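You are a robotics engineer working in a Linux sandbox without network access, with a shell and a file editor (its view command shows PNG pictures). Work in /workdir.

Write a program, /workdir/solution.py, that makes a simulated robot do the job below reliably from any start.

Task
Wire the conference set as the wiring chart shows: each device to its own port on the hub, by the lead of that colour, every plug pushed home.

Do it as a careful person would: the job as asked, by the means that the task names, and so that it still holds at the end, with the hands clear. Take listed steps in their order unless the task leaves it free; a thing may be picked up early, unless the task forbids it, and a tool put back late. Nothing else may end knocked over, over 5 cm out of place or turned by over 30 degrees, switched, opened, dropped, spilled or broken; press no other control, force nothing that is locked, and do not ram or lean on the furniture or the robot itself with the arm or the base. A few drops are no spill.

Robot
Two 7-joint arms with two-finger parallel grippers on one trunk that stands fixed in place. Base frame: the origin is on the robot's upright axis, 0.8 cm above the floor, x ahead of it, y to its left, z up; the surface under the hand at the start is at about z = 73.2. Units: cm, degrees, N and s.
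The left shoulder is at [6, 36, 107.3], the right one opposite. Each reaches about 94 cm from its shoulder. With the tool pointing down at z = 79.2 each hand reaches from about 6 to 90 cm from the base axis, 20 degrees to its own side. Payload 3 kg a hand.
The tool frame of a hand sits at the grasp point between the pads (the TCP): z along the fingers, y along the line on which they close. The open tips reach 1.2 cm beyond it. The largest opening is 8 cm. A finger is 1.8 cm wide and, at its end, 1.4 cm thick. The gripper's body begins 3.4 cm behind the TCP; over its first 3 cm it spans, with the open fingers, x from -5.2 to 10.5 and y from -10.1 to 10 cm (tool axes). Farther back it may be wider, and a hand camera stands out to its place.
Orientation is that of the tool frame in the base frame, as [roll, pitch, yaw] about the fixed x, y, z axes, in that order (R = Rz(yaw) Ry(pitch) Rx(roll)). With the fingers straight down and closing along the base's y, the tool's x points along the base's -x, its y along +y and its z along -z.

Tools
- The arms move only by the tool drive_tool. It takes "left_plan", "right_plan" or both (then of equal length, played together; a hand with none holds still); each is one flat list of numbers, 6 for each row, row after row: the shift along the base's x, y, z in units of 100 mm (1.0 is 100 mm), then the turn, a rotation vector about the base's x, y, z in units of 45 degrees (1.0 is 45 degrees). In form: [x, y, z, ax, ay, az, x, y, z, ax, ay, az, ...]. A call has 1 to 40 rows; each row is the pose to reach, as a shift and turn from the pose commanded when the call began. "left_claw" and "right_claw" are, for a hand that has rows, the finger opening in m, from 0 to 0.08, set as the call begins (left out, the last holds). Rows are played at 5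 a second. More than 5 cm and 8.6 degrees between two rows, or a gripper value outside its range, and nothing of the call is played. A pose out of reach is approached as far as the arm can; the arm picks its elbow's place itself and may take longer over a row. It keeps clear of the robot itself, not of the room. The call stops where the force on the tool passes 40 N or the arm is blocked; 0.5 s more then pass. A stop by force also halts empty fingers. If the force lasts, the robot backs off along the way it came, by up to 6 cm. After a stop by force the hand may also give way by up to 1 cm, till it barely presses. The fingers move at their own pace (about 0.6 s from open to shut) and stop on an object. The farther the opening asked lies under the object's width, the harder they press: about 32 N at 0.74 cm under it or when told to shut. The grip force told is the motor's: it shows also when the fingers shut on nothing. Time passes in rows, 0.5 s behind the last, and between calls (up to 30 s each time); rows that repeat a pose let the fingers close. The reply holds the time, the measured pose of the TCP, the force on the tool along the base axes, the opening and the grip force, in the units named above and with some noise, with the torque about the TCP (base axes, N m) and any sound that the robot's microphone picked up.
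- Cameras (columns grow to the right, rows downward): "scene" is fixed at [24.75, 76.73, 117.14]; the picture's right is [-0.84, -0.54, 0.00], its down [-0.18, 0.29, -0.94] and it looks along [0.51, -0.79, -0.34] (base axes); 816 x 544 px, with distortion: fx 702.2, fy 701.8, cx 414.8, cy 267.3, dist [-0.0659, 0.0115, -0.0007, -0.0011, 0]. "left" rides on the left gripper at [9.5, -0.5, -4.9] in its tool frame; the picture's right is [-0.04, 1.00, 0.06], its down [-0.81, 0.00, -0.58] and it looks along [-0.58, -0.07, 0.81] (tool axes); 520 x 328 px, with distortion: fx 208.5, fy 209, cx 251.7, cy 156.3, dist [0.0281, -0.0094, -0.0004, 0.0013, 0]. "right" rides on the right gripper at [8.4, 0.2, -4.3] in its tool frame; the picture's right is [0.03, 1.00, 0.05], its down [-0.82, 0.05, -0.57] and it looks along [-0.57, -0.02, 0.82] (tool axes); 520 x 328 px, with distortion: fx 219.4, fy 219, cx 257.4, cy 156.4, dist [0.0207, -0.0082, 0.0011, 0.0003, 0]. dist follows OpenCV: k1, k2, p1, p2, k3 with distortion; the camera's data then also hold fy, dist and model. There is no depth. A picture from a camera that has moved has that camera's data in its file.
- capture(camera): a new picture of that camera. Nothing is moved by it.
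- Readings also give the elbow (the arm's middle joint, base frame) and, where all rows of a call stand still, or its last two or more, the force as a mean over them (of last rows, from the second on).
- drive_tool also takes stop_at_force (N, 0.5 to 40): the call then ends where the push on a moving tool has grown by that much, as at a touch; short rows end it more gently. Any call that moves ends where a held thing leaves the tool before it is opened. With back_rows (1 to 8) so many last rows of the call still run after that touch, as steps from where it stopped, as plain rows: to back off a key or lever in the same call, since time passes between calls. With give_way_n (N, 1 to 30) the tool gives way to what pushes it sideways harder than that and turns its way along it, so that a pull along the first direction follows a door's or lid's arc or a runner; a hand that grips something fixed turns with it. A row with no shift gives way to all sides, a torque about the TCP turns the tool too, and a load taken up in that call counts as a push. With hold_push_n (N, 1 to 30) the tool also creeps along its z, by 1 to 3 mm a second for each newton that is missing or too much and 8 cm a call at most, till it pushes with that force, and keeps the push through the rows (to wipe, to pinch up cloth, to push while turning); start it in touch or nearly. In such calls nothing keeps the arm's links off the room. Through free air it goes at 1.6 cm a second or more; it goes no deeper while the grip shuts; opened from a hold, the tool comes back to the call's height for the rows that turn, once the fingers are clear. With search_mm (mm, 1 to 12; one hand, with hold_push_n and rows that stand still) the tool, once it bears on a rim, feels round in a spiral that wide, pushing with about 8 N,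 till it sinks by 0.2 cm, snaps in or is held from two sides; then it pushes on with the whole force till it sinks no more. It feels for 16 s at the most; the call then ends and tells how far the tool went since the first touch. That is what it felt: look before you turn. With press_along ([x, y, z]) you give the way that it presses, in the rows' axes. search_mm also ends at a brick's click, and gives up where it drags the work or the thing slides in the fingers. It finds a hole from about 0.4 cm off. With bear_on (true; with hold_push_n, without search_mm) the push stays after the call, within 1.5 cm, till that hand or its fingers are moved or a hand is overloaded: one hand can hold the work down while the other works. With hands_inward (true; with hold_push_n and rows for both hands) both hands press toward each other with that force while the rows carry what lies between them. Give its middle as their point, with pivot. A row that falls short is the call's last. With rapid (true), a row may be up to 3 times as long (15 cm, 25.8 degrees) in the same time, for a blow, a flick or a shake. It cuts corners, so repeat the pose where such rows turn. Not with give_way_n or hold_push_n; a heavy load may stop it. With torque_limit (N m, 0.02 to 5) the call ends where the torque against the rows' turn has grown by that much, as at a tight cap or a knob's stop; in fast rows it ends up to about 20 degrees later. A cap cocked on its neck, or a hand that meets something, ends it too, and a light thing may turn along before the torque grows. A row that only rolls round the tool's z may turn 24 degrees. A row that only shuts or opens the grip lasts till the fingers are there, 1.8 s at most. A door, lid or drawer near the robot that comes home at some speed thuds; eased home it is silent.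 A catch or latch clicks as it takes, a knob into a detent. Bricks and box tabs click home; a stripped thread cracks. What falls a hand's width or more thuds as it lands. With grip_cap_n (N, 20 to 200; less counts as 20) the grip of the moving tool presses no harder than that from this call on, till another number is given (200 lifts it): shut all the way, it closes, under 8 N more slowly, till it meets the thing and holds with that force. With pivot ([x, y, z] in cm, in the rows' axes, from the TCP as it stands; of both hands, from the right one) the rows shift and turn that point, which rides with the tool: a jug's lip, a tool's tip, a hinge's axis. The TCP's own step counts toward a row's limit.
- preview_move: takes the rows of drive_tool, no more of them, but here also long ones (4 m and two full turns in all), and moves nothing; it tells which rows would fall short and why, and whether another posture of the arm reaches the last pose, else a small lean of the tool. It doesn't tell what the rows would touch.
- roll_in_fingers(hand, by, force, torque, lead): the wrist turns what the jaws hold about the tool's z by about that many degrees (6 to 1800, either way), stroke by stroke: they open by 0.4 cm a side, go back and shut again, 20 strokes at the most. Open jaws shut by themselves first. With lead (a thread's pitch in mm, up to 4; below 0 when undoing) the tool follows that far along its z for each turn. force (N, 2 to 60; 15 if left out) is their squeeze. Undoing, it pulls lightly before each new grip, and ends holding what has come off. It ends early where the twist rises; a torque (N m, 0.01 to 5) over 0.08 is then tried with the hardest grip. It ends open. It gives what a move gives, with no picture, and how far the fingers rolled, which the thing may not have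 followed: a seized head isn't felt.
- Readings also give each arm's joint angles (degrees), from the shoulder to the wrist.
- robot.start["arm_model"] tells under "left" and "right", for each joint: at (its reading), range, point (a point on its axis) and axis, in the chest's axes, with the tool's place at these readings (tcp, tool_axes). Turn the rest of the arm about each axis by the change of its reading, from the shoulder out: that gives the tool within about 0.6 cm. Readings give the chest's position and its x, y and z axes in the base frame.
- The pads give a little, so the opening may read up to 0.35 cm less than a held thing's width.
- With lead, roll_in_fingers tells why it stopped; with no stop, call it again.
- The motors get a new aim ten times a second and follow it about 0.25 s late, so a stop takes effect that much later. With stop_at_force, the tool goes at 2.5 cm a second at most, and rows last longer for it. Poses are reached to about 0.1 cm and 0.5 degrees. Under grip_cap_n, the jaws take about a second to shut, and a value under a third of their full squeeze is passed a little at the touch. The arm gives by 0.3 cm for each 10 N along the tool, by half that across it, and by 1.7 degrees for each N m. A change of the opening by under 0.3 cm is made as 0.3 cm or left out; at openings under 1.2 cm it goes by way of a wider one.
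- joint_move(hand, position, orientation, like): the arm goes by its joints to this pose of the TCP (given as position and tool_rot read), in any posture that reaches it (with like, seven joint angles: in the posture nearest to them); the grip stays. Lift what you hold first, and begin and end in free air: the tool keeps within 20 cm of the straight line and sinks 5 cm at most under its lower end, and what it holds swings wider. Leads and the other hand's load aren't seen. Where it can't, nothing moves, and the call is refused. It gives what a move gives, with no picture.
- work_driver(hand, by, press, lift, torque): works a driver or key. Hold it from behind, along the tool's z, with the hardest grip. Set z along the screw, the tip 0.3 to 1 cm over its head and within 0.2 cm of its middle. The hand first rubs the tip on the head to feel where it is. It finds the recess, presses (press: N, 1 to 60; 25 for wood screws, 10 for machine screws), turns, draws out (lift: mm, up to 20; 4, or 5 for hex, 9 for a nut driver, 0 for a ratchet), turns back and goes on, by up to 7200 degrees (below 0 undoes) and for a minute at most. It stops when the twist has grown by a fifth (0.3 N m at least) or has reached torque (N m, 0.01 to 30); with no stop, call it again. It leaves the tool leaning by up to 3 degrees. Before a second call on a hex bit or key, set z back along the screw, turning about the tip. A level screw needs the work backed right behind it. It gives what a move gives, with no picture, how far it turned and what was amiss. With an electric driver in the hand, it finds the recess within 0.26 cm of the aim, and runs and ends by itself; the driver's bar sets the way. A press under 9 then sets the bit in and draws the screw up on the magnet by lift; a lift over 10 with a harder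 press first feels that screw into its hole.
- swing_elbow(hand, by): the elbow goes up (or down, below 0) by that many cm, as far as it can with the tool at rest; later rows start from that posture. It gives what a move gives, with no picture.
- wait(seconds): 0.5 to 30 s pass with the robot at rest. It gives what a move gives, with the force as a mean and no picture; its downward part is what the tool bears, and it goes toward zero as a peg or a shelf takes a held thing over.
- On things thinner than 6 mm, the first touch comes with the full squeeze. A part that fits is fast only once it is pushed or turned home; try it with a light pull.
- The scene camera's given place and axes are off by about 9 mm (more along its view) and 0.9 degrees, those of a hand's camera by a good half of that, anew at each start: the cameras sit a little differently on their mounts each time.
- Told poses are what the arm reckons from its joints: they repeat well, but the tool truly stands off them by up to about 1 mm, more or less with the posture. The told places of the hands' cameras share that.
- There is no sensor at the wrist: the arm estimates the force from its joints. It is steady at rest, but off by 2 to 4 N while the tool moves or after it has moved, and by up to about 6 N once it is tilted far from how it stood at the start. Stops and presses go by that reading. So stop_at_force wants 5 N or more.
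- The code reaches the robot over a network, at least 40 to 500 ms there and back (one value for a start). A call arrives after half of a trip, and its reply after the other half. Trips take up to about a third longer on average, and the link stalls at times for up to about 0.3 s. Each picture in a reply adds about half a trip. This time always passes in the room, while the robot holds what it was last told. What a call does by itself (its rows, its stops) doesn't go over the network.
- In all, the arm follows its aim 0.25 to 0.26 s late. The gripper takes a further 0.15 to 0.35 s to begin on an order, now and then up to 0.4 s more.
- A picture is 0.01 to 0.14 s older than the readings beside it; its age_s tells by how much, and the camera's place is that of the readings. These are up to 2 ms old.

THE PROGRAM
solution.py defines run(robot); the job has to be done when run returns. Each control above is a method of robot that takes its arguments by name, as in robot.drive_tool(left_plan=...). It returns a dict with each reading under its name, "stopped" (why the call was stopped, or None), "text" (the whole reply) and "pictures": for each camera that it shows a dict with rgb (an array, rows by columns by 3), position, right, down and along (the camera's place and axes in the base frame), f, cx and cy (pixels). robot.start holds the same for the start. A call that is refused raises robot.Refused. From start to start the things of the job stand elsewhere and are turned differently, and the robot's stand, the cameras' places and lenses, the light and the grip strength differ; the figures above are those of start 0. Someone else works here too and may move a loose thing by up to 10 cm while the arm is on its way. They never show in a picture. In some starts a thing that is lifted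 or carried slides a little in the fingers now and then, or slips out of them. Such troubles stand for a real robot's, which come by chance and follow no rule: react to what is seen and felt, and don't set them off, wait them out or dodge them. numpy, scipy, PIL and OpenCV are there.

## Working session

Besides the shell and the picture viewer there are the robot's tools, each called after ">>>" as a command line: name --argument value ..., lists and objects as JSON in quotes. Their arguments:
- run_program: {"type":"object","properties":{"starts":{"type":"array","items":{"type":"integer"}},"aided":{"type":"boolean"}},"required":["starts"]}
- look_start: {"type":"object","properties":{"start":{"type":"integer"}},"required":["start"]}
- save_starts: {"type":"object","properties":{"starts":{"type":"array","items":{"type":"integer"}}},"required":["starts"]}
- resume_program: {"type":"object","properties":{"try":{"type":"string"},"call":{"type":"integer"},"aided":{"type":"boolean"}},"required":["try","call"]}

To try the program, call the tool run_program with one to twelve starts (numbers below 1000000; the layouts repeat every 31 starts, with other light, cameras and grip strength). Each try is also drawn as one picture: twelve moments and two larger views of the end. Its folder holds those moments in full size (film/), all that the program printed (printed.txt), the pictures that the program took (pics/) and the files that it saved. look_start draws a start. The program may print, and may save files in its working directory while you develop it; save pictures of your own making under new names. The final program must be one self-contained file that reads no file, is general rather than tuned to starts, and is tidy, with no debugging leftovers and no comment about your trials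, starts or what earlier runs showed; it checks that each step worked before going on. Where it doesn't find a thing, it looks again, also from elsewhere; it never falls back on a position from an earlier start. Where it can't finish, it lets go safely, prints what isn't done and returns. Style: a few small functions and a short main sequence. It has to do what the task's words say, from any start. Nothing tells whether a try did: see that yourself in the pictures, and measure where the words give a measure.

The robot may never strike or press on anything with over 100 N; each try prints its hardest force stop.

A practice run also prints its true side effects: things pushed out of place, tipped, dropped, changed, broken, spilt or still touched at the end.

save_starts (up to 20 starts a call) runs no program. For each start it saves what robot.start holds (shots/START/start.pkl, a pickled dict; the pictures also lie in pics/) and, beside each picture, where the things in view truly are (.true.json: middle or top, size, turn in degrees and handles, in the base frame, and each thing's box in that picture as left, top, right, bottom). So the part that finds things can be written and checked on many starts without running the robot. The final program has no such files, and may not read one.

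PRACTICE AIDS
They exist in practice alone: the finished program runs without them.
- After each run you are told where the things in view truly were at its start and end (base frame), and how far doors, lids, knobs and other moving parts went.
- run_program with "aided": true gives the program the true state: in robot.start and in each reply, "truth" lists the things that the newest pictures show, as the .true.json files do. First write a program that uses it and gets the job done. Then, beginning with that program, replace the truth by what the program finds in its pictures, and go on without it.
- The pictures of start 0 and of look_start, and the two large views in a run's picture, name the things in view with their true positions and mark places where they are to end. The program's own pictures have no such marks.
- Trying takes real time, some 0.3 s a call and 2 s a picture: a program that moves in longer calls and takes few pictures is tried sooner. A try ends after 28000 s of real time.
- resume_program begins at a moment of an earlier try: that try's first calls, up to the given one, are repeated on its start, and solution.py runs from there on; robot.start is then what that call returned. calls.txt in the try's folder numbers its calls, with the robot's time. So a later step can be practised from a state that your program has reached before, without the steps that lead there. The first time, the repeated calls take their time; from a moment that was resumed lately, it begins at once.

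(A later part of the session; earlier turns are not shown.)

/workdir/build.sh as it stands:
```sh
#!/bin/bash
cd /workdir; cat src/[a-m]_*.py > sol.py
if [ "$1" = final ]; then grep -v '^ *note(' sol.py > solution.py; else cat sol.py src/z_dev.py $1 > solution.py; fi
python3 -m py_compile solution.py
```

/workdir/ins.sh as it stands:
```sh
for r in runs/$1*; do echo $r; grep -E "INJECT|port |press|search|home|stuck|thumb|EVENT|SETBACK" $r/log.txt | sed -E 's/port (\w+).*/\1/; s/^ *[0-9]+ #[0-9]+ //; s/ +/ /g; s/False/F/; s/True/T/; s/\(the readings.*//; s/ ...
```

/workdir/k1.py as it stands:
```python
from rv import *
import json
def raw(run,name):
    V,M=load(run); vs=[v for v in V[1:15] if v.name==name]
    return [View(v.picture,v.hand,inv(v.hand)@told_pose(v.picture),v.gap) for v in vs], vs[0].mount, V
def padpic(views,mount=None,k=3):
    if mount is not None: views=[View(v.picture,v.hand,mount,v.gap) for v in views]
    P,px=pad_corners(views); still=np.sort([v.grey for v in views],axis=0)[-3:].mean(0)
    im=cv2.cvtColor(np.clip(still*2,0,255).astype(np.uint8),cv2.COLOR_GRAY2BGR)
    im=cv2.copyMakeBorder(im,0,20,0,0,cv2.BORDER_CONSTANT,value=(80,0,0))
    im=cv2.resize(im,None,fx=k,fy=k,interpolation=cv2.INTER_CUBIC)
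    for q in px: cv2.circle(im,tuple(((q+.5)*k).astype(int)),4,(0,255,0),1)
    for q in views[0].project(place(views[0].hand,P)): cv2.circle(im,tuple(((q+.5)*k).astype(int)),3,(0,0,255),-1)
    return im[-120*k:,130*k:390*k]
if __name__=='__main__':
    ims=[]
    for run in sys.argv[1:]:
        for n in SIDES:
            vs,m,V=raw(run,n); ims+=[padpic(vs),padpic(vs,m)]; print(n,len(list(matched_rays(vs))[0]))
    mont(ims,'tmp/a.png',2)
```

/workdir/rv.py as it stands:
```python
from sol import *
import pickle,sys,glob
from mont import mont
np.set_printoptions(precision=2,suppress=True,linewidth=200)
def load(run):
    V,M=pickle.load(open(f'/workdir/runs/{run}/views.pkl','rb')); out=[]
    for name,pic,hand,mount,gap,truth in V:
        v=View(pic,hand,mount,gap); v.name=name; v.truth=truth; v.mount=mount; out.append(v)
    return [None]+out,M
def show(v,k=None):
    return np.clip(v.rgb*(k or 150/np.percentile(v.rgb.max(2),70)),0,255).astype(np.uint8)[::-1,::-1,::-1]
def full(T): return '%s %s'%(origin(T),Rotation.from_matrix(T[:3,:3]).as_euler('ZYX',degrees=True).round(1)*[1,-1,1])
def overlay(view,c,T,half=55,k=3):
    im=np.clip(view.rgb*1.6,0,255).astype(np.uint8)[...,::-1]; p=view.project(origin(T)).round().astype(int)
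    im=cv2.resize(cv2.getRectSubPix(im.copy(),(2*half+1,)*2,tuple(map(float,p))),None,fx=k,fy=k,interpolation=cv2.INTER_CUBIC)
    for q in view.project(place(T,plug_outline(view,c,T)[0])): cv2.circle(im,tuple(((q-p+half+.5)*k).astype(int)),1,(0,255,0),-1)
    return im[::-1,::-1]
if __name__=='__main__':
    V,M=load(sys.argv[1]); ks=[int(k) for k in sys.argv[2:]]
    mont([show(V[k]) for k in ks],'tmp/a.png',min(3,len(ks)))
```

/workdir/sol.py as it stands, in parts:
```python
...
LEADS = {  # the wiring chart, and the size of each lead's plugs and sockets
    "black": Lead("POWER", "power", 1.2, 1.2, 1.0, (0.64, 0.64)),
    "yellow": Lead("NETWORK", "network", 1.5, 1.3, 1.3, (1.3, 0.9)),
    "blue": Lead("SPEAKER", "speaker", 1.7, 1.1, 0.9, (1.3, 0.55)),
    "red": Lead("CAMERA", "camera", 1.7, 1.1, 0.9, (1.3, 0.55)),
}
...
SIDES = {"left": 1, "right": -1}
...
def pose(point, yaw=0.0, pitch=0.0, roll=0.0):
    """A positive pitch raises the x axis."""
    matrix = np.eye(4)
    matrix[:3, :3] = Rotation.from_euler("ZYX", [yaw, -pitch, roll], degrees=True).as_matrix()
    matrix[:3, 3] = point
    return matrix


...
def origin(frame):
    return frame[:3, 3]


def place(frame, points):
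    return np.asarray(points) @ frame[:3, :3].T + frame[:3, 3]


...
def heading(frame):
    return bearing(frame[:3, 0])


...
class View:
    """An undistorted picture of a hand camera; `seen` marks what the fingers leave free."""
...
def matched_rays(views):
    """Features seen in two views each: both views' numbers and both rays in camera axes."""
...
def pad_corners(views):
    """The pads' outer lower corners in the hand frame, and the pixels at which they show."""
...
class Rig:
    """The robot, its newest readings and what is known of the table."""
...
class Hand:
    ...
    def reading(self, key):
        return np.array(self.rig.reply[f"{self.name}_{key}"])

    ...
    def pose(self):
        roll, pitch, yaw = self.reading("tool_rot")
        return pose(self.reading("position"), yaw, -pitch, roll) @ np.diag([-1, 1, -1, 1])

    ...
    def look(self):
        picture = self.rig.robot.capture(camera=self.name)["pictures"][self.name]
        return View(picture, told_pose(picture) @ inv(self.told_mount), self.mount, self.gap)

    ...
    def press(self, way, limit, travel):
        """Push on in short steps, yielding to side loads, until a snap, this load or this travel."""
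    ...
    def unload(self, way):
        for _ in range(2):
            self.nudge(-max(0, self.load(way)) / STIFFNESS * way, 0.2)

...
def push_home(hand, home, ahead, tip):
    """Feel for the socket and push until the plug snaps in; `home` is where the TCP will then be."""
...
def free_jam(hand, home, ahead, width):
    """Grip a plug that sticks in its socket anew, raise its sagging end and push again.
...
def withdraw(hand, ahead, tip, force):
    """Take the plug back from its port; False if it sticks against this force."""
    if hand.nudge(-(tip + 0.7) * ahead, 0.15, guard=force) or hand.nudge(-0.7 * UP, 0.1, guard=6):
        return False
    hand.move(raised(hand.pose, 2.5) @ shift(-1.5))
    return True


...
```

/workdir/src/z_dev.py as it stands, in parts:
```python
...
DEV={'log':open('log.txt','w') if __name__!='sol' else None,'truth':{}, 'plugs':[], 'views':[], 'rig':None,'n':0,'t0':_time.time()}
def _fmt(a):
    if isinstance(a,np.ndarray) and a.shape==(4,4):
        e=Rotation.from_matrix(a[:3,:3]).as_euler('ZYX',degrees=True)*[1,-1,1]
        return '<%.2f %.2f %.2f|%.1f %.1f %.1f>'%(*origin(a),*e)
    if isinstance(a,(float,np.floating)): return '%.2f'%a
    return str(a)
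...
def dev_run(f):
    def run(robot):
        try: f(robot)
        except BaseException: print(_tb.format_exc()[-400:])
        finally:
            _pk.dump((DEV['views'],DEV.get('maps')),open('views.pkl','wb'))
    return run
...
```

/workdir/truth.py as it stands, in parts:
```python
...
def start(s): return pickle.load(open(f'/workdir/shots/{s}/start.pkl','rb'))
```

View /workdir/tmp/a.png

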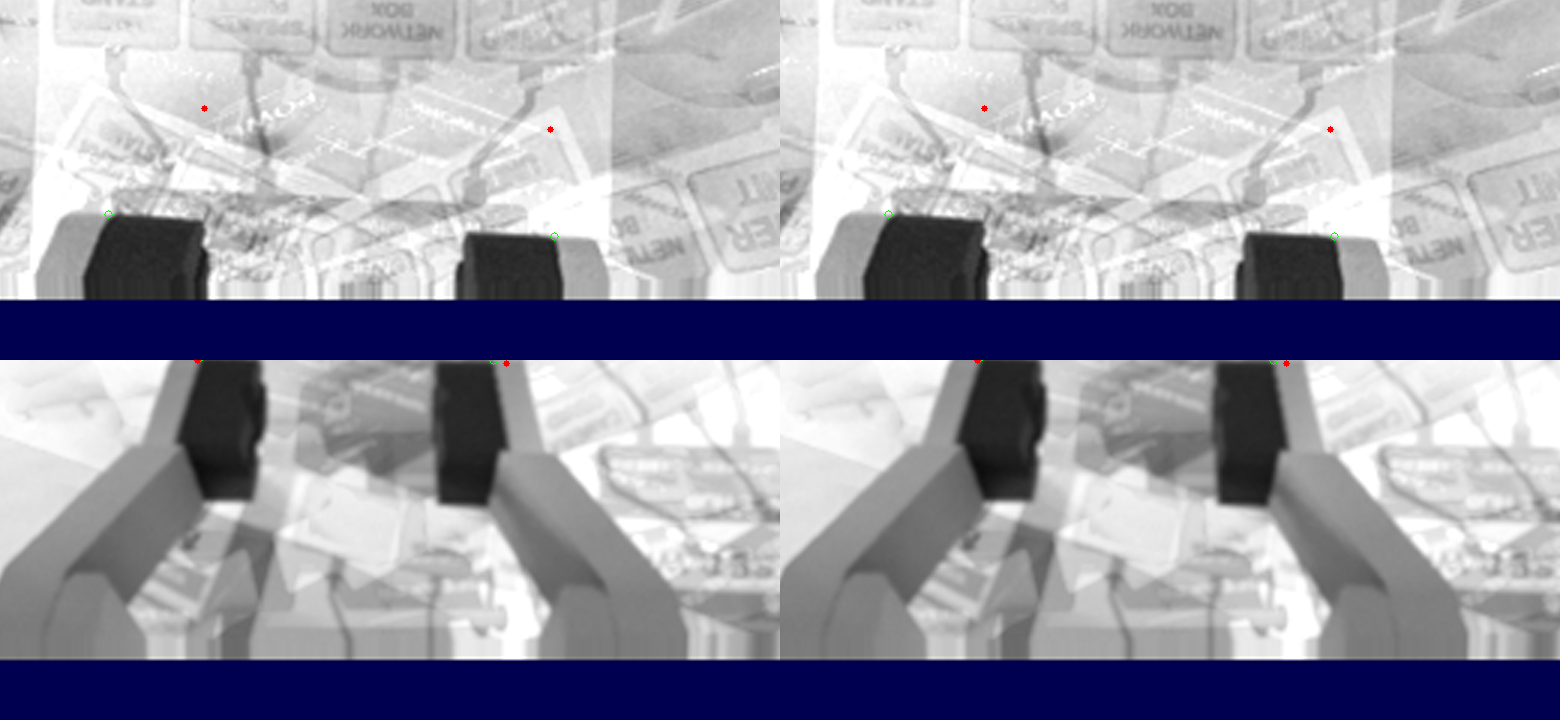

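```bash
cd /workdir && cat > k2.py <<'E'
from k1 import *
from PIL import Image
def frompics(run,name,n=7):
    fs=sorted(glob.glob(f'runs/{run}/pics/*_{name}.json'))
    return fs
def problem(views):
    first, second, rays_a, rays_b = matched_rays(views)
    hands = np.array([view.hand for view in views]); told = inv(views[0].hand) @ views[0].camera
    mount=lambda x: told @ pose(x[:3], *x[3:])
    def ray(x):
        cameras = hands @ mount(x)
        a = np.einsum("nij,nj->ni", cameras[first, :3, :3], rays_a); b = np.einsum("nij,nj->ni", cameras[second, :3, :3], rays_b)
        base = cameras[second, :3, 3] - cameras[first, :3, 3]
        scale = np.hypot(norm(np.cross(base, a), axis=1), norm(np.cross(base, b), axis=1))
        return views[0].lens[0, 0] * (np.cross(base, a) * b).sum(1) / (scale + 1e-9)
    def pad(x,pads,pixels):
        image = place(views[0].lens @ inv(mount(x))[:3], pads); return image[:, :2] / image[:, 2:] - pixels
    return mount,ray,pad,first,second
if __name__=='__main__':
    views,_,V=raw(sys.argv[1],sys.argv[2]); mount,ray,pad,first,second=problem(views)
    for wp in (1,0):
        x=np.zeros(6)
        for tols in ((8, 5, 3, 2), (1.5, 1, 0.6, 0.6, 0.6)):
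            P=pad_corners([View(v.picture, v.hand, mount(x), v.gap) for v in views]); print(P[1].ravel())
            for t in tols:
                w=1/(1+(ray(x)/t)**2)
                def f(x): m=pad(x,*P); return np.r_[w*ray(x),wp*8*m.mean(0),wp*2*(m[0]-m[1]),x]
                x=least_squares(f,x).x; r=abs(ray(x)); print(wp,t,x,'med',np.median(r).round(2),'in',(r<.6).mean().round(2),pad(x,*P).ravel())
E
python3 k2.py 043_start148 left; python3 k2.py 043_start148 right | tail -12
```

```text
[314.2  306.33 165.59 298.85]
1 8 [ 0.43 -0.39  1.9   0.22 -0.09 -0.56] med 3.61 in 0.35 [-0.78 -0.3   0.82  0.29]
1 5 [ 0.4  -0.33  1.95  0.13 -0.25 -0.39] med 3.58 in 0.36 [-0.1  -0.24  0.03  0.26]
1 3 [ 0.39 -0.32  1.95  0.04 -0.27 -0.3 ] med 3.53 in 0.36 [ 0.01 -0.13 -0.04  0.14]
1 2 [ 0.38 -0.32  1.95 -0.02 -0.27 -0.27] med 3.49 in 0.36 [ 0.02 -0.06 -0.04  0.07]
[310.17 283.4  169.2  289.19]
1 1.5 [ 0.49  0.06  1.57  1.21 -0.4  -0.03] med 3.71 in 0.28 [ 0.23  5.11 -0.11 -4.99]
1 1 [ 0.57  0.06  1.54  2.51 -0.53 -0.11] med 4.12 in 0.24 [-0.    3.38  0.07 -3.35]
1 0.6 [ 0.66  0.06  1.54  4.05 -0.62 -0.23] med 4.94 in 0.21 [-0.1   1.41  0.11 -1.4 ]
1 0.6 [ 0.71  0.09  1.54  4.69 -0.6  -0.14] med 5.56 in 0.21 [-0.04  0.65  0.05 -0.64]
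1 0.6 [ 0.72  0.1   1.54  4.89 -0.59 -0.09] med 5.66 in 0.21 [-0.03  0.41  0.04 -0.4 ]
[314.2  306.33 165.59 298.85]
0 8 [ 0.32 -0.35  1.39  0.25 -0.3  -0.47] med 3.44 in 0.27 [ -1.61 -10.29  10.02  -9.16]
0 5 [ 0.47 -0.38  1.86  0.18 -0.14 -0.45] med 3.58 in 0.35 [-2.57 -0.84 -0.3  -0.28]
0 3 [ 0.48 -0.35  1.98  0.08 -0.11 -0.35] med 3.53 in 0.36 [-2.1   1.27 -2.7   1.42]
0 2 [ 0.46 -0.35  2.01  0.01 -0.14 -0.32] med 3.47 in 0.36 [-1.42  2.05 -2.69  2.03]
[310.18 283.35 165.56 298.88]
0 1.5 [ 0.44 -0.36  2.01 -0.04 -0.17 -0.31] med 3.53 in 0.36 [ 3.15 25.32 -2.17  2.24]
0 1 [ 0.41 -0.36  2.   -0.06 -0.2  -0.29] med 3.5 in 0.36 [ 3.66 25.34 -1.52  2.23]
0 0.6 [ 0.4  -0.36  2.   -0.08 -0.21 -0.27] med 3.53 in 0.36 [ 3.96 25.11 -1.07  1.99]
0 0.6 [ 0.39 -0.35  1.99 -0.09 -0.22 -0.26] med 3.54 in 0.36 [ 4.11 24.99 -0.88  1.85]
0 0.6 [ 0.39 -0.35  1.99 -0.09 -0.23 -0.25] med 3.55 in 0.36 [ 4.19 24.92 -0.81  1.77]
1 0.6 [ 0.05 -0.12 -0.5  -0.23 -0.14 -0.06] med 3.41 in 0.43 [ 0.12  0.15 -0.11 -0.15]
[294.1  227.81 196.39 226.61]
0 8 [-0.04 -0.5  -0.06  0.77 -0.43 -0.18] med 2.94 in 0.35 [ 4.25  9.91 -0.5  11.33]
0 5 [-0.11 -0.61 -0.21  0.78 -0.56 -0.31] med 3.13 in 0.36 [ 4.46 10.43  1.35 11.94]
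0 3 [-0.07 -0.41 -0.29  0.38 -0.45 -0.22] med 3.15 in 0.4 [3.1  6.28 0.82 7.08]
0 2 [-0.02 -0.19 -0.34 -0.01 -0.31 -0.1 ] med 3.28 in 0.43 [1.9  2.34 0.13 2.44]
[294.03 227.76 196.33 226.61]
0 1.5 [ 0.01 -0.1  -0.37 -0.18 -0.23 -0.04] med 3.35 in 0.43 [ 1.42  0.7  -0.1   0.44]
0 1 [ 0.01 -0.08 -0.38 -0.24 -0.21 -0.02] med 3.37 in 0.43 [ 1.25  0.2  -0.17 -0.15]
0 0.6 [ 0.01 -0.07 -0.38 -0.26 -0.21 -0.  ] med 3.37 in 0.43 [ 1.21  0.12 -0.18 -0.27]
0 0.6 [ 0.01 -0.07 -0.39 -0.27 -0.21 -0.  ] med 3.37 in 0.43 [ 1.19  0.07 -0.18 -0.32]
0 0.6 [ 0.01 -0.07 -0.39 -0.27 -0.21  0.  ] med 3.38 in 0.43 [ 1.18  0.05 -0.18 -0.35]
```

```bash
cd /workdir && cat runs/042_start148/pics/005_left.json; echo; cat runs/042_start148/pics/000_left.json; echo; ls runs/042_start148/pics | head -50 | grep png | tr '\n' ' '
cat > solution.py <<'E'
def run(robot):
    print(robot.start['text'][:700], robot.start['stopped'])
E
```

```text
{"position": [50.25, 38.94, 96.63], "right": [0.4977, 0.8672, -0.0166], "down": [0.6976, -0.3889, 0.6018], "along": [0.5155, -0.3112, -0.7984], "f": 208.0, "cx": 264.1, "cy": 173.8, "fy": 208.4, "dist": [0.0496, 0.0191, -0.0006, -0.0, 0], "model": "radial", "age_s": 0.03}
{"position": [34.27, 31.54, 109.67], "right": [-0.0844, 0.9964, -0.0082], "down": [0.8442, 0.0758, 0.5305], "along": [0.5292, 0.0378, -0.8476], "f": 208.0, "cx": 264.1, "cy": 173.8, "fy": 208.4, "dist": [0.0496, 0.0191, -0.0006, -0.0, 0], "model": "radial", "age_s": 0.03}
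000_left.png 000_right.png 000_scene.png 005_left.png 007_left.png 010_left.png 012_left.png 014_left.png 017_left.png 019_left.png 025_right.png 027_right.png 029_right.png 032_right.png 034_right.png 036_right.png 039_right.png 044_right.png 047_right.png 052_right.png 055_right.png 060_right.png 062_right.png 069_left.png 071_left.png 
```

>>> resume_program --try "042_start148" --call 665 --aided true

```text
start 148: the program ran to its end; ended at 1163 s after 0 calls; force stops 8, the hardest at 330 N; side effects: cs yellow lead b is still touched; picture: runs/044_start148/film.png
truly, at the start (base frame, cm): yellow lead middle [74.4, -8.5, 74.0]; yellow plug middle [69.1, 8.5, 74.4], turned 11.0 degrees; yellow plug middle [75.7, -26.2, 74.4], turned -169.0 degrees; black lead middle [56.8, 23.1, 74.0]; black plug middle [54.3, 40.6, 74.3], turned 1.0 degrees; black plug middle [55.1, 5.6, 74.3], turned -179.0 degrees; red lead middle [66.3, 32.6, 74.0]; red plug middle [64.0, 50.1, 74.3], turned 1.0 degrees; red plug middle [64.5, 15.2, 74.3], turned -179.0 degrees; blue lead middle [65.9, -14.8, 74.0]; blue plug middle [61.4, 2.2, 74.3], turned 8.0 degrees; blue plug middle [66.3, -32.4, 74.3], turned -172.0 degrees; camera stand middle [86.3, -20.1, 80.9], turned -82.0 degrees; speakerphone middle [84.4, -6.7, 76.7], turned -82.0 degrees; power unit middle [74.3, 47.1, 76.8], turned -84.0 degrees
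truly, at the end (base frame, cm): yellow lead middle [64.3, 22.3, 75.4]; yellow plug middle [74.5, 14.7, 77.1], turned -82.0 degrees; yellow plug middle [71.4, 32.7, 77.2], turned -77.0 degrees; black lead middle [64.6, 32.4, 75.5]; black plug middle [69.7, 46.5, 77.1], turned -78.0 degrees; black plug middle [73.5, 20.1, 77.1], turned -83.0 degrees; red lead middle [61.1, -20.6, 74.3]; red plug middle [69.2, -35.8, 74.4], turned -166.0 degrees; red plug middle [58.0, -3.9, 74.3], turned 11.0 degrees; blue lead middle [65.8, -14.7, 74.0]; blue plug middle [61.3, 2.2, 74.3], turned 10.0 degrees; blue plug middle [66.3, -32.4, 74.3], turned -172.0 degrees; network box middle [78.5, 34.0, 76.8], turned -81.0 degrees; power unit middle [76.7, 47.7, 76.8], turned -82.0 degrees; conference hub middle [81.7, 13.0, 77.0], turned -82.0 degrees; wiring chart middle [105.0, 23.9, 87.0], turned -85.0 degrees
time: 1162.8
left_position: [71.82, 32.81, 78.1]
left_tool_rot: [-179.9, 14.9, -166.3]
left_wrist_force: [-10.8, -0.8, -3.0]
left_torque: [-0.19, -0.01, 0.03]
left_finger_gap: 1.46
left_gripper_force: 31.5
left_joint angles: [9.6, 40.9, -6.6, 111.1, -1.3, 14.1, 20.1]
left_elbow: [32.69, 32.42, 125.81]
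right_position: [61.04, -48.98, 99.89]
right_tool_rot: [180.0, 0.4, 179.7]
right_wrist_force: [-1.6, 0.1, 0.1]
right_torque: [0.1, -0.29, -0.1]
right_finger_gap: 7.99
right_gripper_force: 0.0
right_joint angles: [-14.8, 7.5, 1.6, 120.4, -0.1, 51.8, -13.0]
right_elbow: [17.9, -38.9, 137.62]
left joints allow a turn about the tool's z of: [270.0, -140.0]
chest position: [-0.04, 0.0, 107.3]
chest  stopped in row 1 (left hand): the force on the tool passed its limit at 102 N (the readings are from after the stop); the commanded pose is now the measured one
```

>>> save_starts --starts '[136,137,138,139,140,141,142,143,144,145,146,147,148,149,150,151,152,153,154]'

```text
shots/136: start.pkl, pics/000_scene.true.json, pics/000_right.true.json, pics/000_left.true.json
shots/137: start.pkl, pics/000_scene.true.json, pics/000_right.true.json, pics/000_left.true.json
shots/138: start.pkl, pics/000_scene.true.json, pics/000_right.true.json, pics/000_left.true.json
shots/139: start.pkl, pics/000_scene.true.json, pics/000_right.true.json, pics/000_left.true.json
shots/140: start.pkl, pics/000_scene.true.json, pics/000_right.true.json, pics/000_left.true.json
shots/141: start.pkl, pics/000_scene.true.json, pics/000_right.true.json, pics/000_left.true.json
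shots/142: start.pkl, pics/000_scene.true.json, pics/000_right.true.json, pics/000_left.true.json
shots/143: start.pkl, pics/000_scene.true.json, pics/000_right.true.json, pics/000_left.true.json
shots/144: start.pkl, pics/000_scene.true.json, pics/000_right.true.json, pics/000_left.true.json
shots/145: start.pkl, pics/000_scene.true.json, pics/000_right.true.json, pics/000_left.true.json
shots/146: start.pkl, pics/000_scene.true.json, pics/000_right.true.json, pics/000_left.true.json
shots/147: start.pkl, pics/000_scene.true.json, pics/000_right.true.json, pics/000_left.true.json
shots/148: start.pkl, pics/000_scene.true.json, pics/000_right.true.json, pics/000_left.true.json
shots/149: start.pkl, pics/000_scene.true.json, pics/000_right.true.json, pics/000_left.true.json
shots/150: start.pkl, pics/000_scene.true.json, pics/000_right.true.json, pics/000_left.true.json
shots/151: start.pkl, pics/000_scene.true.json, pics/000_right.true.json, pics/000_left.true.json
shots/152: start.pkl, pics/000_scene.true.json, pics/000_right.true.json, pics/000_left.true.json
shots/153: start.pkl, pics/000_scene.true.json, pics/000_right.true.json, pics/000_left.true.json
shots/154: start.pkl, pics/000_scene.true.json, pics/000_right.true.json, pics/000_left.true.json
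```

```bash
cd /workdir && cat > solution.py <<'E'
def run(robot):
    s=robot.start; print(*[s['left_'+k] for k in ('position','tool_rot','wrist_force','torque','finger_gap','joint angles')], s['stopped'])
E
```

```text
(no output)
```

>>> resume_program --try "042_start148" --call 609 --aided true

```text
start 148: the program ran to its end; ended at 1085 s after 0 calls; force stops 7, the hardest at 330 N; side effects: cs yellow lead b is still touched; picture: runs/046_start148/film.png
truly, at the start (base frame, cm): yellow lead middle [74.4, -8.5, 74.0]; yellow plug middle [69.1, 8.5, 74.4], turned 11.0 degrees; yellow plug middle [75.7, -26.2, 74.4], turned -169.0 degrees; black lead middle [56.8, 23.1, 74.0]; black plug middle [54.3, 40.6, 74.3], turned 1.0 degrees; black plug middle [55.1, 5.6, 74.3], turned -179.0 degrees; red lead middle [66.3, 32.6, 74.0]; red plug middle [64.0, 50.1, 74.3], turned 1.0 degrees; red plug middle [64.5, 15.2, 74.3], turned -179.0 degrees; blue lead middle [65.9, -14.8, 74.0]; blue plug middle [61.4, 2.2, 74.3], turned 8.0 degrees; blue plug middle [66.3, -32.4, 74.3], turned -172.0 degrees; camera stand middle [86.3, -20.1, 80.9], turned -82.0 degrees; speakerphone middle [84.4, -6.7, 76.7], turned -82.0 degrees; power unit middle [74.3, 47.1, 76.8], turned -84.0 degrees
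truly, at the end (base frame, cm): yellow lead middle [64.3, 21.7, 75.2]; yellow plug middle [74.5, 14.7, 77.1], turned -82.0 degrees; yellow plug middle [71.4, 32.2, 77.1], turned -76.0 degrees; black lead middle [64.6, 32.4, 75.5]; black plug middle [69.7, 46.5, 77.1], turned -78.0 degrees; black plug middle [73.5, 20.1, 77.1], turned -83.0 degrees; red lead middle [61.1, -20.6, 74.3]; red plug middle [69.2, -35.8, 74.4], turned -166.0 degrees; red plug middle [58.0, -3.9, 74.3], turned 11.0 degrees; blue lead middle [65.8, -14.7, 74.0]; blue plug middle [61.3, 2.2, 74.3], turned 10.0 degrees; blue plug middle [66.3, -32.4, 74.3], turned -172.0 degrees; network box middle [78.7, 33.4, 76.8], turned -82.0 degrees; power unit middle [76.7, 47.7, 76.8], turned -82.0 degrees; conference hub middle [81.7, 13.0, 77.0], turned -82.0 degrees; wiring chart middle [105.0, 23.9, 87.0], turned -85.0 degrees
[71.57, 32.22, 77.95] [179.8, 14.9, -165.6] [-7.6, -5.4, -3.7] [-0.14, 0.19, -0.04] 1.43 [11.1, 40.9, -7.5, 111.4, -1.7, 13.9, 22.0] None
```

>>> resume_program --try "042_start148" --call 390 --aided true

```text
start 148: the program ran to its end; ended at 677 s after 0 calls; force stops 5, the hardest at 330 N; side effects: none; picture: runs/047_start148/film.png
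truly, at the start (base frame, cm): yellow lead middle [74.4, -8.5, 74.0]; yellow plug middle [69.1, 8.5, 74.4], turned 11.0 degrees; yellow plug middle [75.7, -26.2, 74.4], turned -169.0 degrees; black lead middle [56.8, 23.1, 74.0]; black plug middle [54.3, 40.6, 74.3], turned 1.0 degrees; black plug middle [55.1, 5.6, 74.3], turned -179.0 degrees; red lead middle [66.3, 32.6, 74.0]; red plug middle [64.0, 50.1, 74.3], turned 1.0 degrees; red plug middle [64.5, 15.2, 74.3], turned -179.0 degrees; blue lead middle [65.9, -14.8, 74.0]; blue plug middle [61.4, 2.2, 74.3], turned 8.0 degrees; blue plug middle [66.3, -32.4, 74.3], turned -172.0 degrees; camera stand middle [86.3, -20.1, 80.9], turned -82.0 degrees; speakerphone middle [84.4, -6.7, 76.7], turned -82.0 degrees; power unit middle [74.3, 47.1, 76.8], turned -84.0 degrees
truly, at the end (base frame, cm): yellow lead middle [74.4, -8.5, 74.0]; yellow plug middle [69.1, 8.5, 74.4], turned 11.0 degrees; yellow plug middle [75.7, -26.2, 74.4], turned -169.0 degrees; black lead middle [64.7, 31.2, 74.7]; black plug middle [69.1, 46.8, 74.3], turned -46.0 degrees; black plug middle [73.5, 20.0, 77.1], turned -83.0 degrees; red lead middle [61.1, -20.6, 74.3]; red plug middle [69.2, -35.8, 74.4], turned -166.0 degrees; red plug middle [58.0, -3.9, 74.3], turned 11.0 degrees; blue lead middle [65.9, -14.8, 74.0]; blue plug middle [61.4, 2.2, 74.3], turned 8.0 degrees; blue plug middle [66.3, -32.4, 74.3], turned -172.0 degrees; power unit middle [76.7, 47.7, 76.8], turned -82.0 degrees; network box middle [78.7, 33.4, 76.8], turned -82.0 degrees; conference hub middle [81.7, 13.0, 77.0], turned -82.0 degrees; wiring chart middle [105.0, 23.9, 87.0], turned -85.0 degrees
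[70.28, 47.27, 81.01] [-179.1, 15.5, -168.8] [-1.1, 1.2, 1.6] [-0.37, -0.04, 0.14] 2.11 [-27.2, 37.7, 15.4, 113.4, -26.8, 16.1, 19.9] stopped in row 1 (left hand): the force on the tool passed its limit at 52 N (the readings are from after the stop); the commanded pose is now the measured one
```

View /workdir/runs/044_start148/film.png

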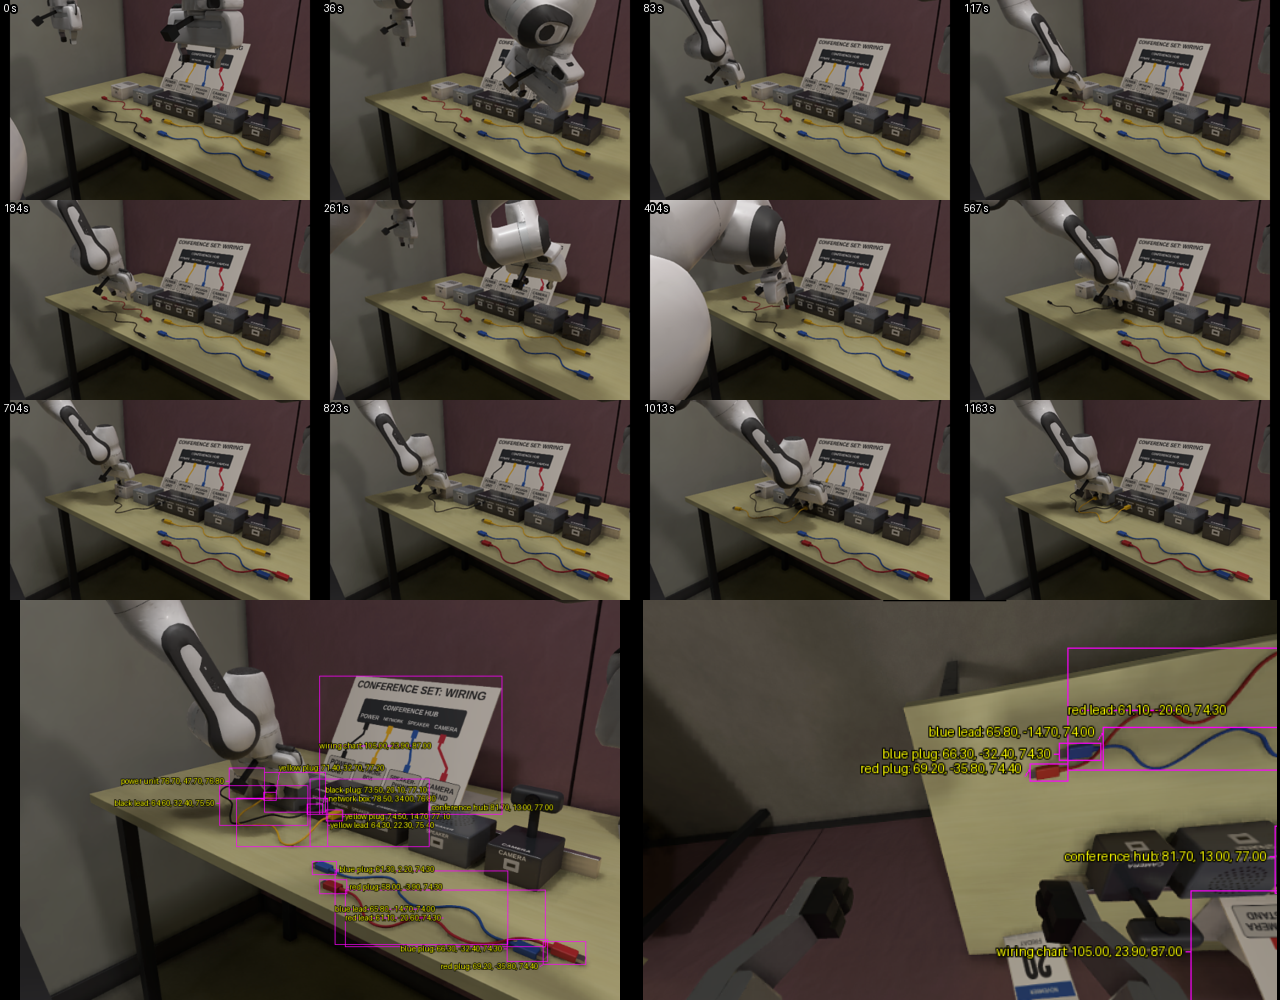

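```bash
cd /workdir && cat > x11.py <<'E'
def _x(robot):
    robot.start['pictures']={n:robot.capture(camera=n)['pictures'][n] for n in SIDES}
    rig=Rig(robot); hand=rig.hands[0]; lead=LEADS['black' if hand.gap<1.3 else 'yellow']
    ahead=pose((0,0,0),heading(hand.pose))[:3,0]; home=origin(hand.pose)+(lead.tip+.3)*ahead
    rig.desk=pose(home,heading(hand.pose)); hand.look()
    print([(t['name'],t['centre'],t['yaw'],t['tilt']) for t in DEV['plugs'] if norm(t['centre']-home)<4],home)
    if not push_home(hand, home, ahead, lead.tip):
        hand.look()
        print([(t['name'],t['centre'],t['yaw'],t['tilt']) for t in DEV['plugs'] if norm(t['centre']-home)<4])
        if withdraw(hand, ahead, lead.tip, 10): print('missed'); return
        print(free_jam(hand, home, ahead, lead.width))
run=dev_run(_x)
E
./build.sh x11.py
```

```text
(no output)
```

>>> resume_program --try "042_start148" --call 351 --aided true

```text
start 148: the program ran to its end; ended at 635 s after 10 calls; force stops 0; side effects: cs black lead a is still touched; picture: runs/048_start148/film.png
truly, at the start (base frame, cm): yellow lead middle [74.4, -8.5, 74.0]; yellow plug middle [69.1, 8.5, 74.4], turned 11.0 degrees; yellow plug middle [75.7, -26.2, 74.4], turned -169.0 degrees; black lead middle [56.8, 23.1, 74.0]; black plug middle [54.3, 40.6, 74.3], turned 1.0 degrees; black plug middle [55.1, 5.6, 74.3], turned -179.0 degrees; red lead middle [66.3, 32.6, 74.0]; red plug middle [64.0, 50.1, 74.3], turned 1.0 degrees; red plug middle [64.5, 15.2, 74.3], turned -179.0 degrees; blue lead middle [65.9, -14.8, 74.0]; blue plug middle [61.4, 2.2, 74.3], turned 8.0 degrees; blue plug middle [66.3, -32.4, 74.3], turned -172.0 degrees; camera stand middle [86.3, -20.1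, 80.9], turned -82.0 degrees; speakerphone middle [84.4, -6.7, 76.7], turned -82.0 degrees; power unit middle [74.3, 47.1, 76.8], turned -84.0 degrees
truly, at the end (base frame, cm): yellow lead middle [74.4, -8.5, 74.0]; yellow plug middle [69.1, 8.5, 74.4], turned 11.0 degrees; yellow plug middle [75.7, -26.2, 74.4], turned -169.0 degrees; black lead middle [64.6, 32.0, 75.5]; black plug middle [69.7, 46.3, 77.1], turned -78.0 degrees; black plug middle [73.5, 20.0, 77.1], turned -82.0 degrees; red lead middle [61.1, -20.6, 74.3]; red plug middle [69.2, -35.8, 74.4], turned -166.0 degrees; red plug middle [58.0, -3.9, 74.3], turned 11.0 degrees; blue lead middle [65.9, -14.8, 74.0]; blue plug middle [61.4, 2.2, 74.3], turned 8.0 degrees; blue plug middle [66.3, -32.4, 74.3], turned -172.0 degrees; power unit middle [76.7, 47.4, 76.8], turned -82.0 degrees; network box middle [78.7, 33.4, 76.8], turned -82.0 degrees; conference hub middle [81.7, 13.0, 77.0], turned -82.0 degrees; wiring chart middle [105.0, 23.9, 87.0], turned -85.0 degrees
[('black plug', [68.6, 46.5, 76.9], -77.0, 91)] [69.84 46.75 77.84]
```

```bash
cd /workdir && d=$(ls -d runs/0*_start148 | tail -1); echo $d; sed -E 's/ +/ /g; s/\(the readings.*//; s/<_x.*cmd/ /; s/nudge<//; s/stopped in row//; s/\(left hand\): the force on the tool//; s/#[0-9]+ l//' $d/trace.txt | cut -c1-170 | head -60
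```

```text
runs/048_start148
623.8  press<push_home  [ 0.28 -0. 0. ] <-1.10 -0.03 -0.06|0.0 15.2 -0.0> F [-3. 0. 1.] T [-0.4 0.1 0.2] g 1.05 
625.0  press<push_home  [0.23 0. 0. ] <-1.10 -0.02 -0.06|-0.1 15.1 -0.0> F [-11. 0. 4.] T [-0.4 0.1 0.2] g 1.05 
626.0  press<push_home  [0.12 0. 0.04] <-1.09 -0.02 -0.05|-0.1 14.8 0.0> F [-14. 0. 4.] T [-0.4 0.2 0.2] g 1.05 
627.0  press<push_home  [0.12 0. 0.03] <-1.09 -0.02 -0.04|-0.1 14.7 0.1> F [-18. 0. 4.] T [-0.4 0.2 0.2] g 1.05 
633.3  push_home  [0. 0. 0.] <-0.19 -0.45 0.27|-1.1 13.9 0.7> F [-2. 0. 0.] T [-0.2 0.1 0. ] g 1.05 SNAP  5 (left hand): it sank and bears again, or is held from two side
634.2  unload<push_home  [-0.03 -0. 0. ] <-0.19 -0.45 0.27|-1.1 13.9 0.7> F [-1. 1. 0.] T [-0.1 0.1 0. ] g 1.05 
635.0  unload<push_home  [-0.01 0. 0. ] <-0.19 -0.45 0.27|-1.2 13.9 0.7> F [-1. 1. 0.] T [-0.1 0.1 0. ] g 1.05 
```

```bash
cd /workdir && cat > x11.py <<'E'
def _x(robot):
    robot.start['pictures']={n:dict(position=[0,0,0],right=[1,0,0],down=[0,1,0],along=[0,0,1]) for n in SIDES}
    rig=Rig(robot); hand=rig.hands[0]; lead=LEADS['black']; print(robot.start['stopped'])
    ahead=pose((0,0,0),13)[:3,0]; home=np.array([69.84,46.75,77.84])
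    rig.desk=pose(home,13); print(_fmt(inv(rig.desk)@hand.pose),hand.reading('wrist_force'))
    hand.press(ahead, 31, (home - origin(hand.pose)) @ ahead + 1.5); hand.unload(ahead)
    if not hand.snapped:
        if withdraw(hand, ahead, lead.tip, 10): print('missed'); return
        print(free_jam(hand, home, ahead, lead.width))
run=dev_run(_x)
E
./build.sh x11.py
cat > tr.sh <<'E'
sed -E 's/ +/ /g; s/\(the readings.*//; s/<_x.*cmd/ /; s/nudge<//; s/stopped in row//; s/\(\w+ hand\): the force on the tool//; s/#[0-9]+ //; s/\. / /g; s/\.\]/]/g' $1/trace.txt | cut -c1-${W:-170}
E
```

```text
(no output)
```

>>> resume_program --try "042_start148" --call 357 --aided true

```text
start 148: the program ran to its end; ended at 737 s after 75 calls; force stops 1, the hardest at 246 N; side effects: cs power is still touched; picture: runs/049_start148/film.png
truly, at the start (base frame, cm): yellow lead middle [74.4, -8.5, 74.0]; yellow plug middle [69.1, 8.5, 74.4], turned 11.0 degrees; yellow plug middle [75.7, -26.2, 74.4], turned -169.0 degrees; black lead middle [56.8, 23.1, 74.0]; black plug middle [54.3, 40.6, 74.3], turned 1.0 degrees; black plug middle [55.1, 5.6, 74.3], turned -179.0 degrees; red lead middle [66.3, 32.6, 74.0]; red plug middle [64.0, 50.1, 74.3], turned 1.0 degrees; red plug middle [64.5, 15.2, 74.3], turned -179.0 degrees; blue lead middle [65.9, -14.8, 74.0]; blue plug middle [61.4, 2.2, 74.3], turned 8.0 degrees; blue plug middle [66.3, -32.4, 74.3], turned -172.0 degrees; camera stand middle [86.3, -20.1, 80.9], turned -82.0 degrees; speakerphone middle [84.4, -6.7, 76.7], turned -82.0 degrees; power unit middle [74.3, 47.1, 76.8], turned -84.0 degrees
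truly, at the end (base frame, cm): yellow lead middle [74.4, -8.5, 74.0]; yellow plug middle [69.1, 8.5, 74.4], turned 11.0 degrees; yellow plug middle [75.7, -26.2, 74.4], turned -169.0 degrees; black lead middle [64.1, 30.8, 74.7]; black plug middle [68.1, 46.3, 74.3], turned -47.0 degrees; black plug middle [73.5, 20.0, 77.1], turned -83.0 degrees; red lead middle [61.1, -20.6, 74.3]; red plug middle [69.2, -35.8, 74.4], turned -166.0 degrees; red plug middle [58.0, -3.9, 74.3], turned 11.0 degrees; blue lead middle [65.9, -14.8, 74.0]; blue plug middle [61.4, 2.2, 74.3], turned 8.0 degrees; blue plug middle [66.3, -32.4, 74.3], turned -172.0 degrees; power unit middle [76.7, 47.8, 76.8], turned -82.0 degrees; network box middle [78.7, 33.4, 76.8], turned -82.0 degrees; conference hub middle [81.7, 13.0, 77.0], turned -82.0 degrees; wiring chart middle [105.0, 23.9, 87.0], turned -85.0 degrees
stopped in row 5 (left hand): it sank and bears again, or is held from two sides; the commanded pose is now the measured one
<-0.56 -0.47 0.16|-0.1 15.0 0.3> [ 1.   0.7 -1. ]
False
```

```bash
cd /workdir && d=$(ls -d runs/0*_start148 | tail -1); echo $d; bash tr.sh $d | head -50
```

```text
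runs/049_start148
635.2 l press  [ 0.37 -0 0 ] <-0.56 -0.47 0.16|-0.2 14.8 0.4> F [-11 0 2] T [-0.3 0.2 -0.1] g 1.05 
636.6 l press  [0.31 0 0.02] <-0.55 -0.47 0.17|-0.1 14.5 0.4> F [-19 1 5] T [-0.3 0.2 -0.1] g 1.05 
637.9 l press  [0.18 0.01 0.05] <-0.52 -0.47 0.14|-0.2 14.3 0.4> F [-22 2 5] T [-0.3 0.2 -0.2] g 1.05 
638.9 l press  [0.14 0.02 0.05] <-0.39 -0.46 0.09|-0.2 14.1 0.5> F [-23 2 5] T [-0.2 0.3 -0.2] g 1.05 
639.9 l press  [0.12 0.02 0.04] <-0.23 -0.45 0.09|-0.3 14.1 0.5> F [-23 0 3] T [-0.3 0.2 -0.2] g 1.05 
640.9 l press  [0.13 0 0.03] <-0.14 -0.46 0.10|-0.3 14.1 0.5> F [-22 -0 2] T [-0.3 0.2 -0.2] g 1.08 
642.0 l press  [ 0.13 -0 0.02] <0.08 -0.47 0.09|-0.3 14.1 0.5> F [-22 -0 3] T [-0.2 0.2 -0.1] g 1.08 
643.0 l press  [ 0.13 -0 0.03] <0.09 -0.47 0.10|-0.4 14.0 0.5> F [-23 -0 1] T [-0.2 0.2 -0.1] g 1.08 
644.0 l press  [ 0.12 -0 0.01] <0.12 -0.47 0.10|-0.5 13.9 0.5> F [-26 0 2] T [-0.2 0.3 -0.2] g 1.08 
645.0 l press  [0.12 0 0.02] <0.12 -0.46 0.11|-0.6 13.7 0.5> F [-31 1 4] T [-0.2 0.3 -0.3] g 1.08 
646.3 l unload  [-0.48 -0 0 ] <0.12 -0.45 0.10|-0.7 14.1 0.5> F [-16 0 -0] T [-0.3 0.3 -0.3] g 1.08 
647.3 l unload  [-0.24 0 0 ] <0.11 -0.45 0.10|-0.7 14.3 0.5> F [-8 -1 -3] T [-0.2 0.2 -0.3] g 1.08 
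650.3 l withdraw  [-1.7 0 0 ] <-1.04 -0.40 0.29|-0.1 15.1 0.3> F [ 5 0 -5] T [-0.2 0.1 -0 ] g 1.05 
652.5 l withdraw  [ 0 0 -0.7] <-1.05 -0.39 0.26|0.0 15.7 0.4> F [ 3 2 -1] T [-0.1 0.1 0 ] g 1.05  7  changed by as much as was asked; the commanded pose now lies on the r
653.7 l set_gap<free_jam  [0 0 0] <-1.24 -0.42 0.27|0.0 15.0 0.5> F [ 1 0 -0] T [-0.1 0.1 0 ] g 2.05 
654.7 l free_jam  [ 0.34 0.42 -0.42] <-1.00 -0.03 -0.14|-0.1 15.0 0.4> F [-1 -1 1] T [-0.2 0.1 0.2] g 2.08 
656.0 l set_gap<free_jam  [0 0 0] <-0.98 -0.17 -0.17|-0.3 14.9 0.3> F [-1 -4 0] T [-0.1 0.2 0.2] g 1.08 
657.0 l free_jam  [0 0 0.15] <-0.98 -0.16 -0.16|-0.3 14.8 0.3> F [-1 -4 -1] T [-0.1 0.2 0.2] g 1.08 
658.6 l press<free_jam  [ 0.37 -0 0 ] <-0.78 -0.07 -0.15|-0.2 14.6 0.4> F [-7 -2 1] T [-0.1 0.1 0.2] g 1.08 
660.2 l press<free_jam  [ 0.37 -0.02 0.01] <-0.45 -0.06 -0.14|-0.2 14.6 0.4> F [-7 -1 1] T [-0.1 0.1 0.1] g 1.08 
661.9 l press<free_jam  [ 0.37 -0.01 0.01] <0.02 -0.05 -0.16|-0.2 14.6 0.4> F [-6 -1 -2] T [-0.1 -0 0.2] g 1.08 
663.5 l press<free_jam  [ 0.37 -0 0 ] <0.05 -0.13 -0.16|-0.3 14.4 0.5> F [-13 -1 -1] T [-0.1 0.1 0.1] g 1.08 
664.9 l press<free_jam  [ 0.27 -0.01 -0.01] <0.09 -0.13 -0.16|-0.5 14.3 0.5> F [-21 -0 3] T [-0.1 0.1 0 ] g 1.08 
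665.9 l press<free_jam  [ 0.16 -0 0.03] <0.10 -0.13 -0.16|-0.6 14.1 0.5> F [-24 0 3] T [-0.1 0.1 -0 ] g 1.08 
667.0 l press<free_jam  [0.12 0 0.03] <0.17 -0.11 -0.13|-0.7 13.9 0.5> F [-28 1 4] T [-0.2 0.1 -0.1] g 1.08 
668.1 l press<free_jam  [0.12 0.01 0.04] <-0.33 -0.19 0.47|-1.6 13.0 -0.6> F [-1 -1 -4] T [-0.2 -0.2 0.2] g 1.11  2  passed its limit at 246 N 
669.7 l press<free_jam  [ 0.37 -0 0 ] <-1.42 -0.43 0.07|-2.7 10.2 -1.0> F [-0 -1 0] T [-0.1 -0.1 0.2] g 1.08 
671.3 l press<free_jam  [ 0.37 -0 0 ] <-1.02 -0.37 0.10|-2.7 10.2 -1.0> F [-1 -0 -0] T [-0.2 -0.1 0.2] g 1.08 
672.9 l press<free_jam  [ 0.37 -0 0 ] <-0.72 -0.47 0.06|-2.7 10.2 -1.0> F [-1 -1 0] T [-0.1 -0.1 0.3] g 1.08 
674.6 l press<free_jam  [ 0.37 -0 0 ] <-0.30 -0.37 0.04|-2.7 10.2 -1.0> F [-0 -0 1] T [-0.2 0.1 0.2] g 1.08 
676.2 l press<free_jam  [ 0.37 -0 0 ] <0.09 -0.45 0.02|-2.7 10.2 -1.0> F [-1 0 0] T [-0.3 -0 0.2] g 1.08 
677.8 l press<free_jam  [ 0.37 -0 0 ] <0.23 -0.43 0.02|-2.8 10.1 -1.0> F [-5 1 2] T [-0.3 0 0.2] g 1.08 
678.6 l unload<free_jam  [-0.07 -0 0 ] <0.23 -0.43 0.02|-2.8 10.1 -1.0> F [-5 1 2] T [-0.4 0.1 0.2] g 1.08 
679.5 l unload<free_jam  [-0.07 0 0 ] <0.23 -0.43 0.02|-2.8 10.1 -1.0> F [-5 1 2] T [-0.3 0 0.2] g 1.08 
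681.3 l set_gap<free_jam  [0 0 0] <0.19 -0.40 0.02|-2.8 10.2 -1.0> F [-1 1 1] T [-0.3 0 0.2] g 1.97 
682.6 l free_jam  [-0.99 0.4 -0.17] <-0.72 -0.05 -0.07|-2.7 10.3 -1.0> F [ 1 -0 1] T [-0.1 0.1 0.3] g 2.0 
684.0 l set_gap<free_jam  [0 0 0] <-0.72 -0.04 -0.07|-2.7 10.3 -1.0> F [ 1 -0 1] T [-0.1 0.1 0.3] g 0.0 
685.6 l free_jam  [0 0 0.45] <-0.71 -0.03 0.29|-2.7 10.2 -1.0> F [ 1 -0 0] T [-0.2 0.1 0.2] g 0.0 
687.3 l press<free_jam  [ 0.37 -0 0 ] <-0.37 -0.11 0.37|-2.7 10.2 -1.0> F [ 0 -0 0] T [-0.3 0.1 0.2] g 0.0 
688.9 l press<free_jam  [ 0.37 -0 0 ] <0.01 -0.05 0.35|-2.7 10.2 -1.0> F [1 0 0] T [-0.3 0.1 0.2] g 0.0 
690.6 l press<free_jam  [ 0.37 -0 0 ] <0.25 -0.11 0.35|-2.8 10.1 -1.0> F [-4 0 2] T [-0.4 -0 0.2] g 0.0 
692.2 l press<free_jam  [ 0.37 -0 0 ] <0.26 -0.10 0.36|-3.1 9.7 -1.0> F [-15 0 5] T [-0.4 0.1 0 ] g 0.0 
693.4 l press<free_jam  [0.25 0 0.05] <0.28 -0.09 0.36|-3.3 9.5 -1.0> F [-22 0 7] T [-0.4 0.1 -0.1] g 0.0 
694.4 l press<free_jam  [0.13 0 0.06] <0.28 -0.08 0.36|-3.4 9.2 -1.0> F [-26 1 6] T [-0.4 0.2 -0.1] g 0.0 
695.5 l press<free_jam  [0.12 0.01 0.05] <0.29 -0.09 0.37|-3.5 9.1 -1.1> F [-30 1 7] T [-0.4 0.2 -0.2] g 0.0 
696.5 l press<free_jam  [0.12 0.01 0.06] <0.30 -0.09 0.37|-3.6 8.8 -1.1> F [-34 2 7] T [-0.4 0.3 -0.2] g 0.0 
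697.7 l unload<free_jam  [-0.52 -0 0 ] <0.28 -0.09 0.36|-3.2 9.4 -1.1> F [-18 1 2] T [-0.4 0.1 -0 ] g 0.0 
698.7 l unload<free_jam  [-0.28 0 0 ] <0.27 -0.09 0.36|-3.0 9.7 -1.1> F [-9 -0 -0] T [-0.4 0.1 0.1] g 0.0 
700.6 l set_gap<free_jam  [0 0 0] <0.25 -0.01 0.37|-3.0 9.6 -1.1> F [-1 1 1] T [-0.3 -0 0.1] g 1.97 
703.4 l free_jam  [-4.15 0.01 -0.52] <-3.50 0.02 0.11|-2.7 10.1 -0.7> F [0 0 0] T [-0.1 -0.1 0.2] g 2.0 
```

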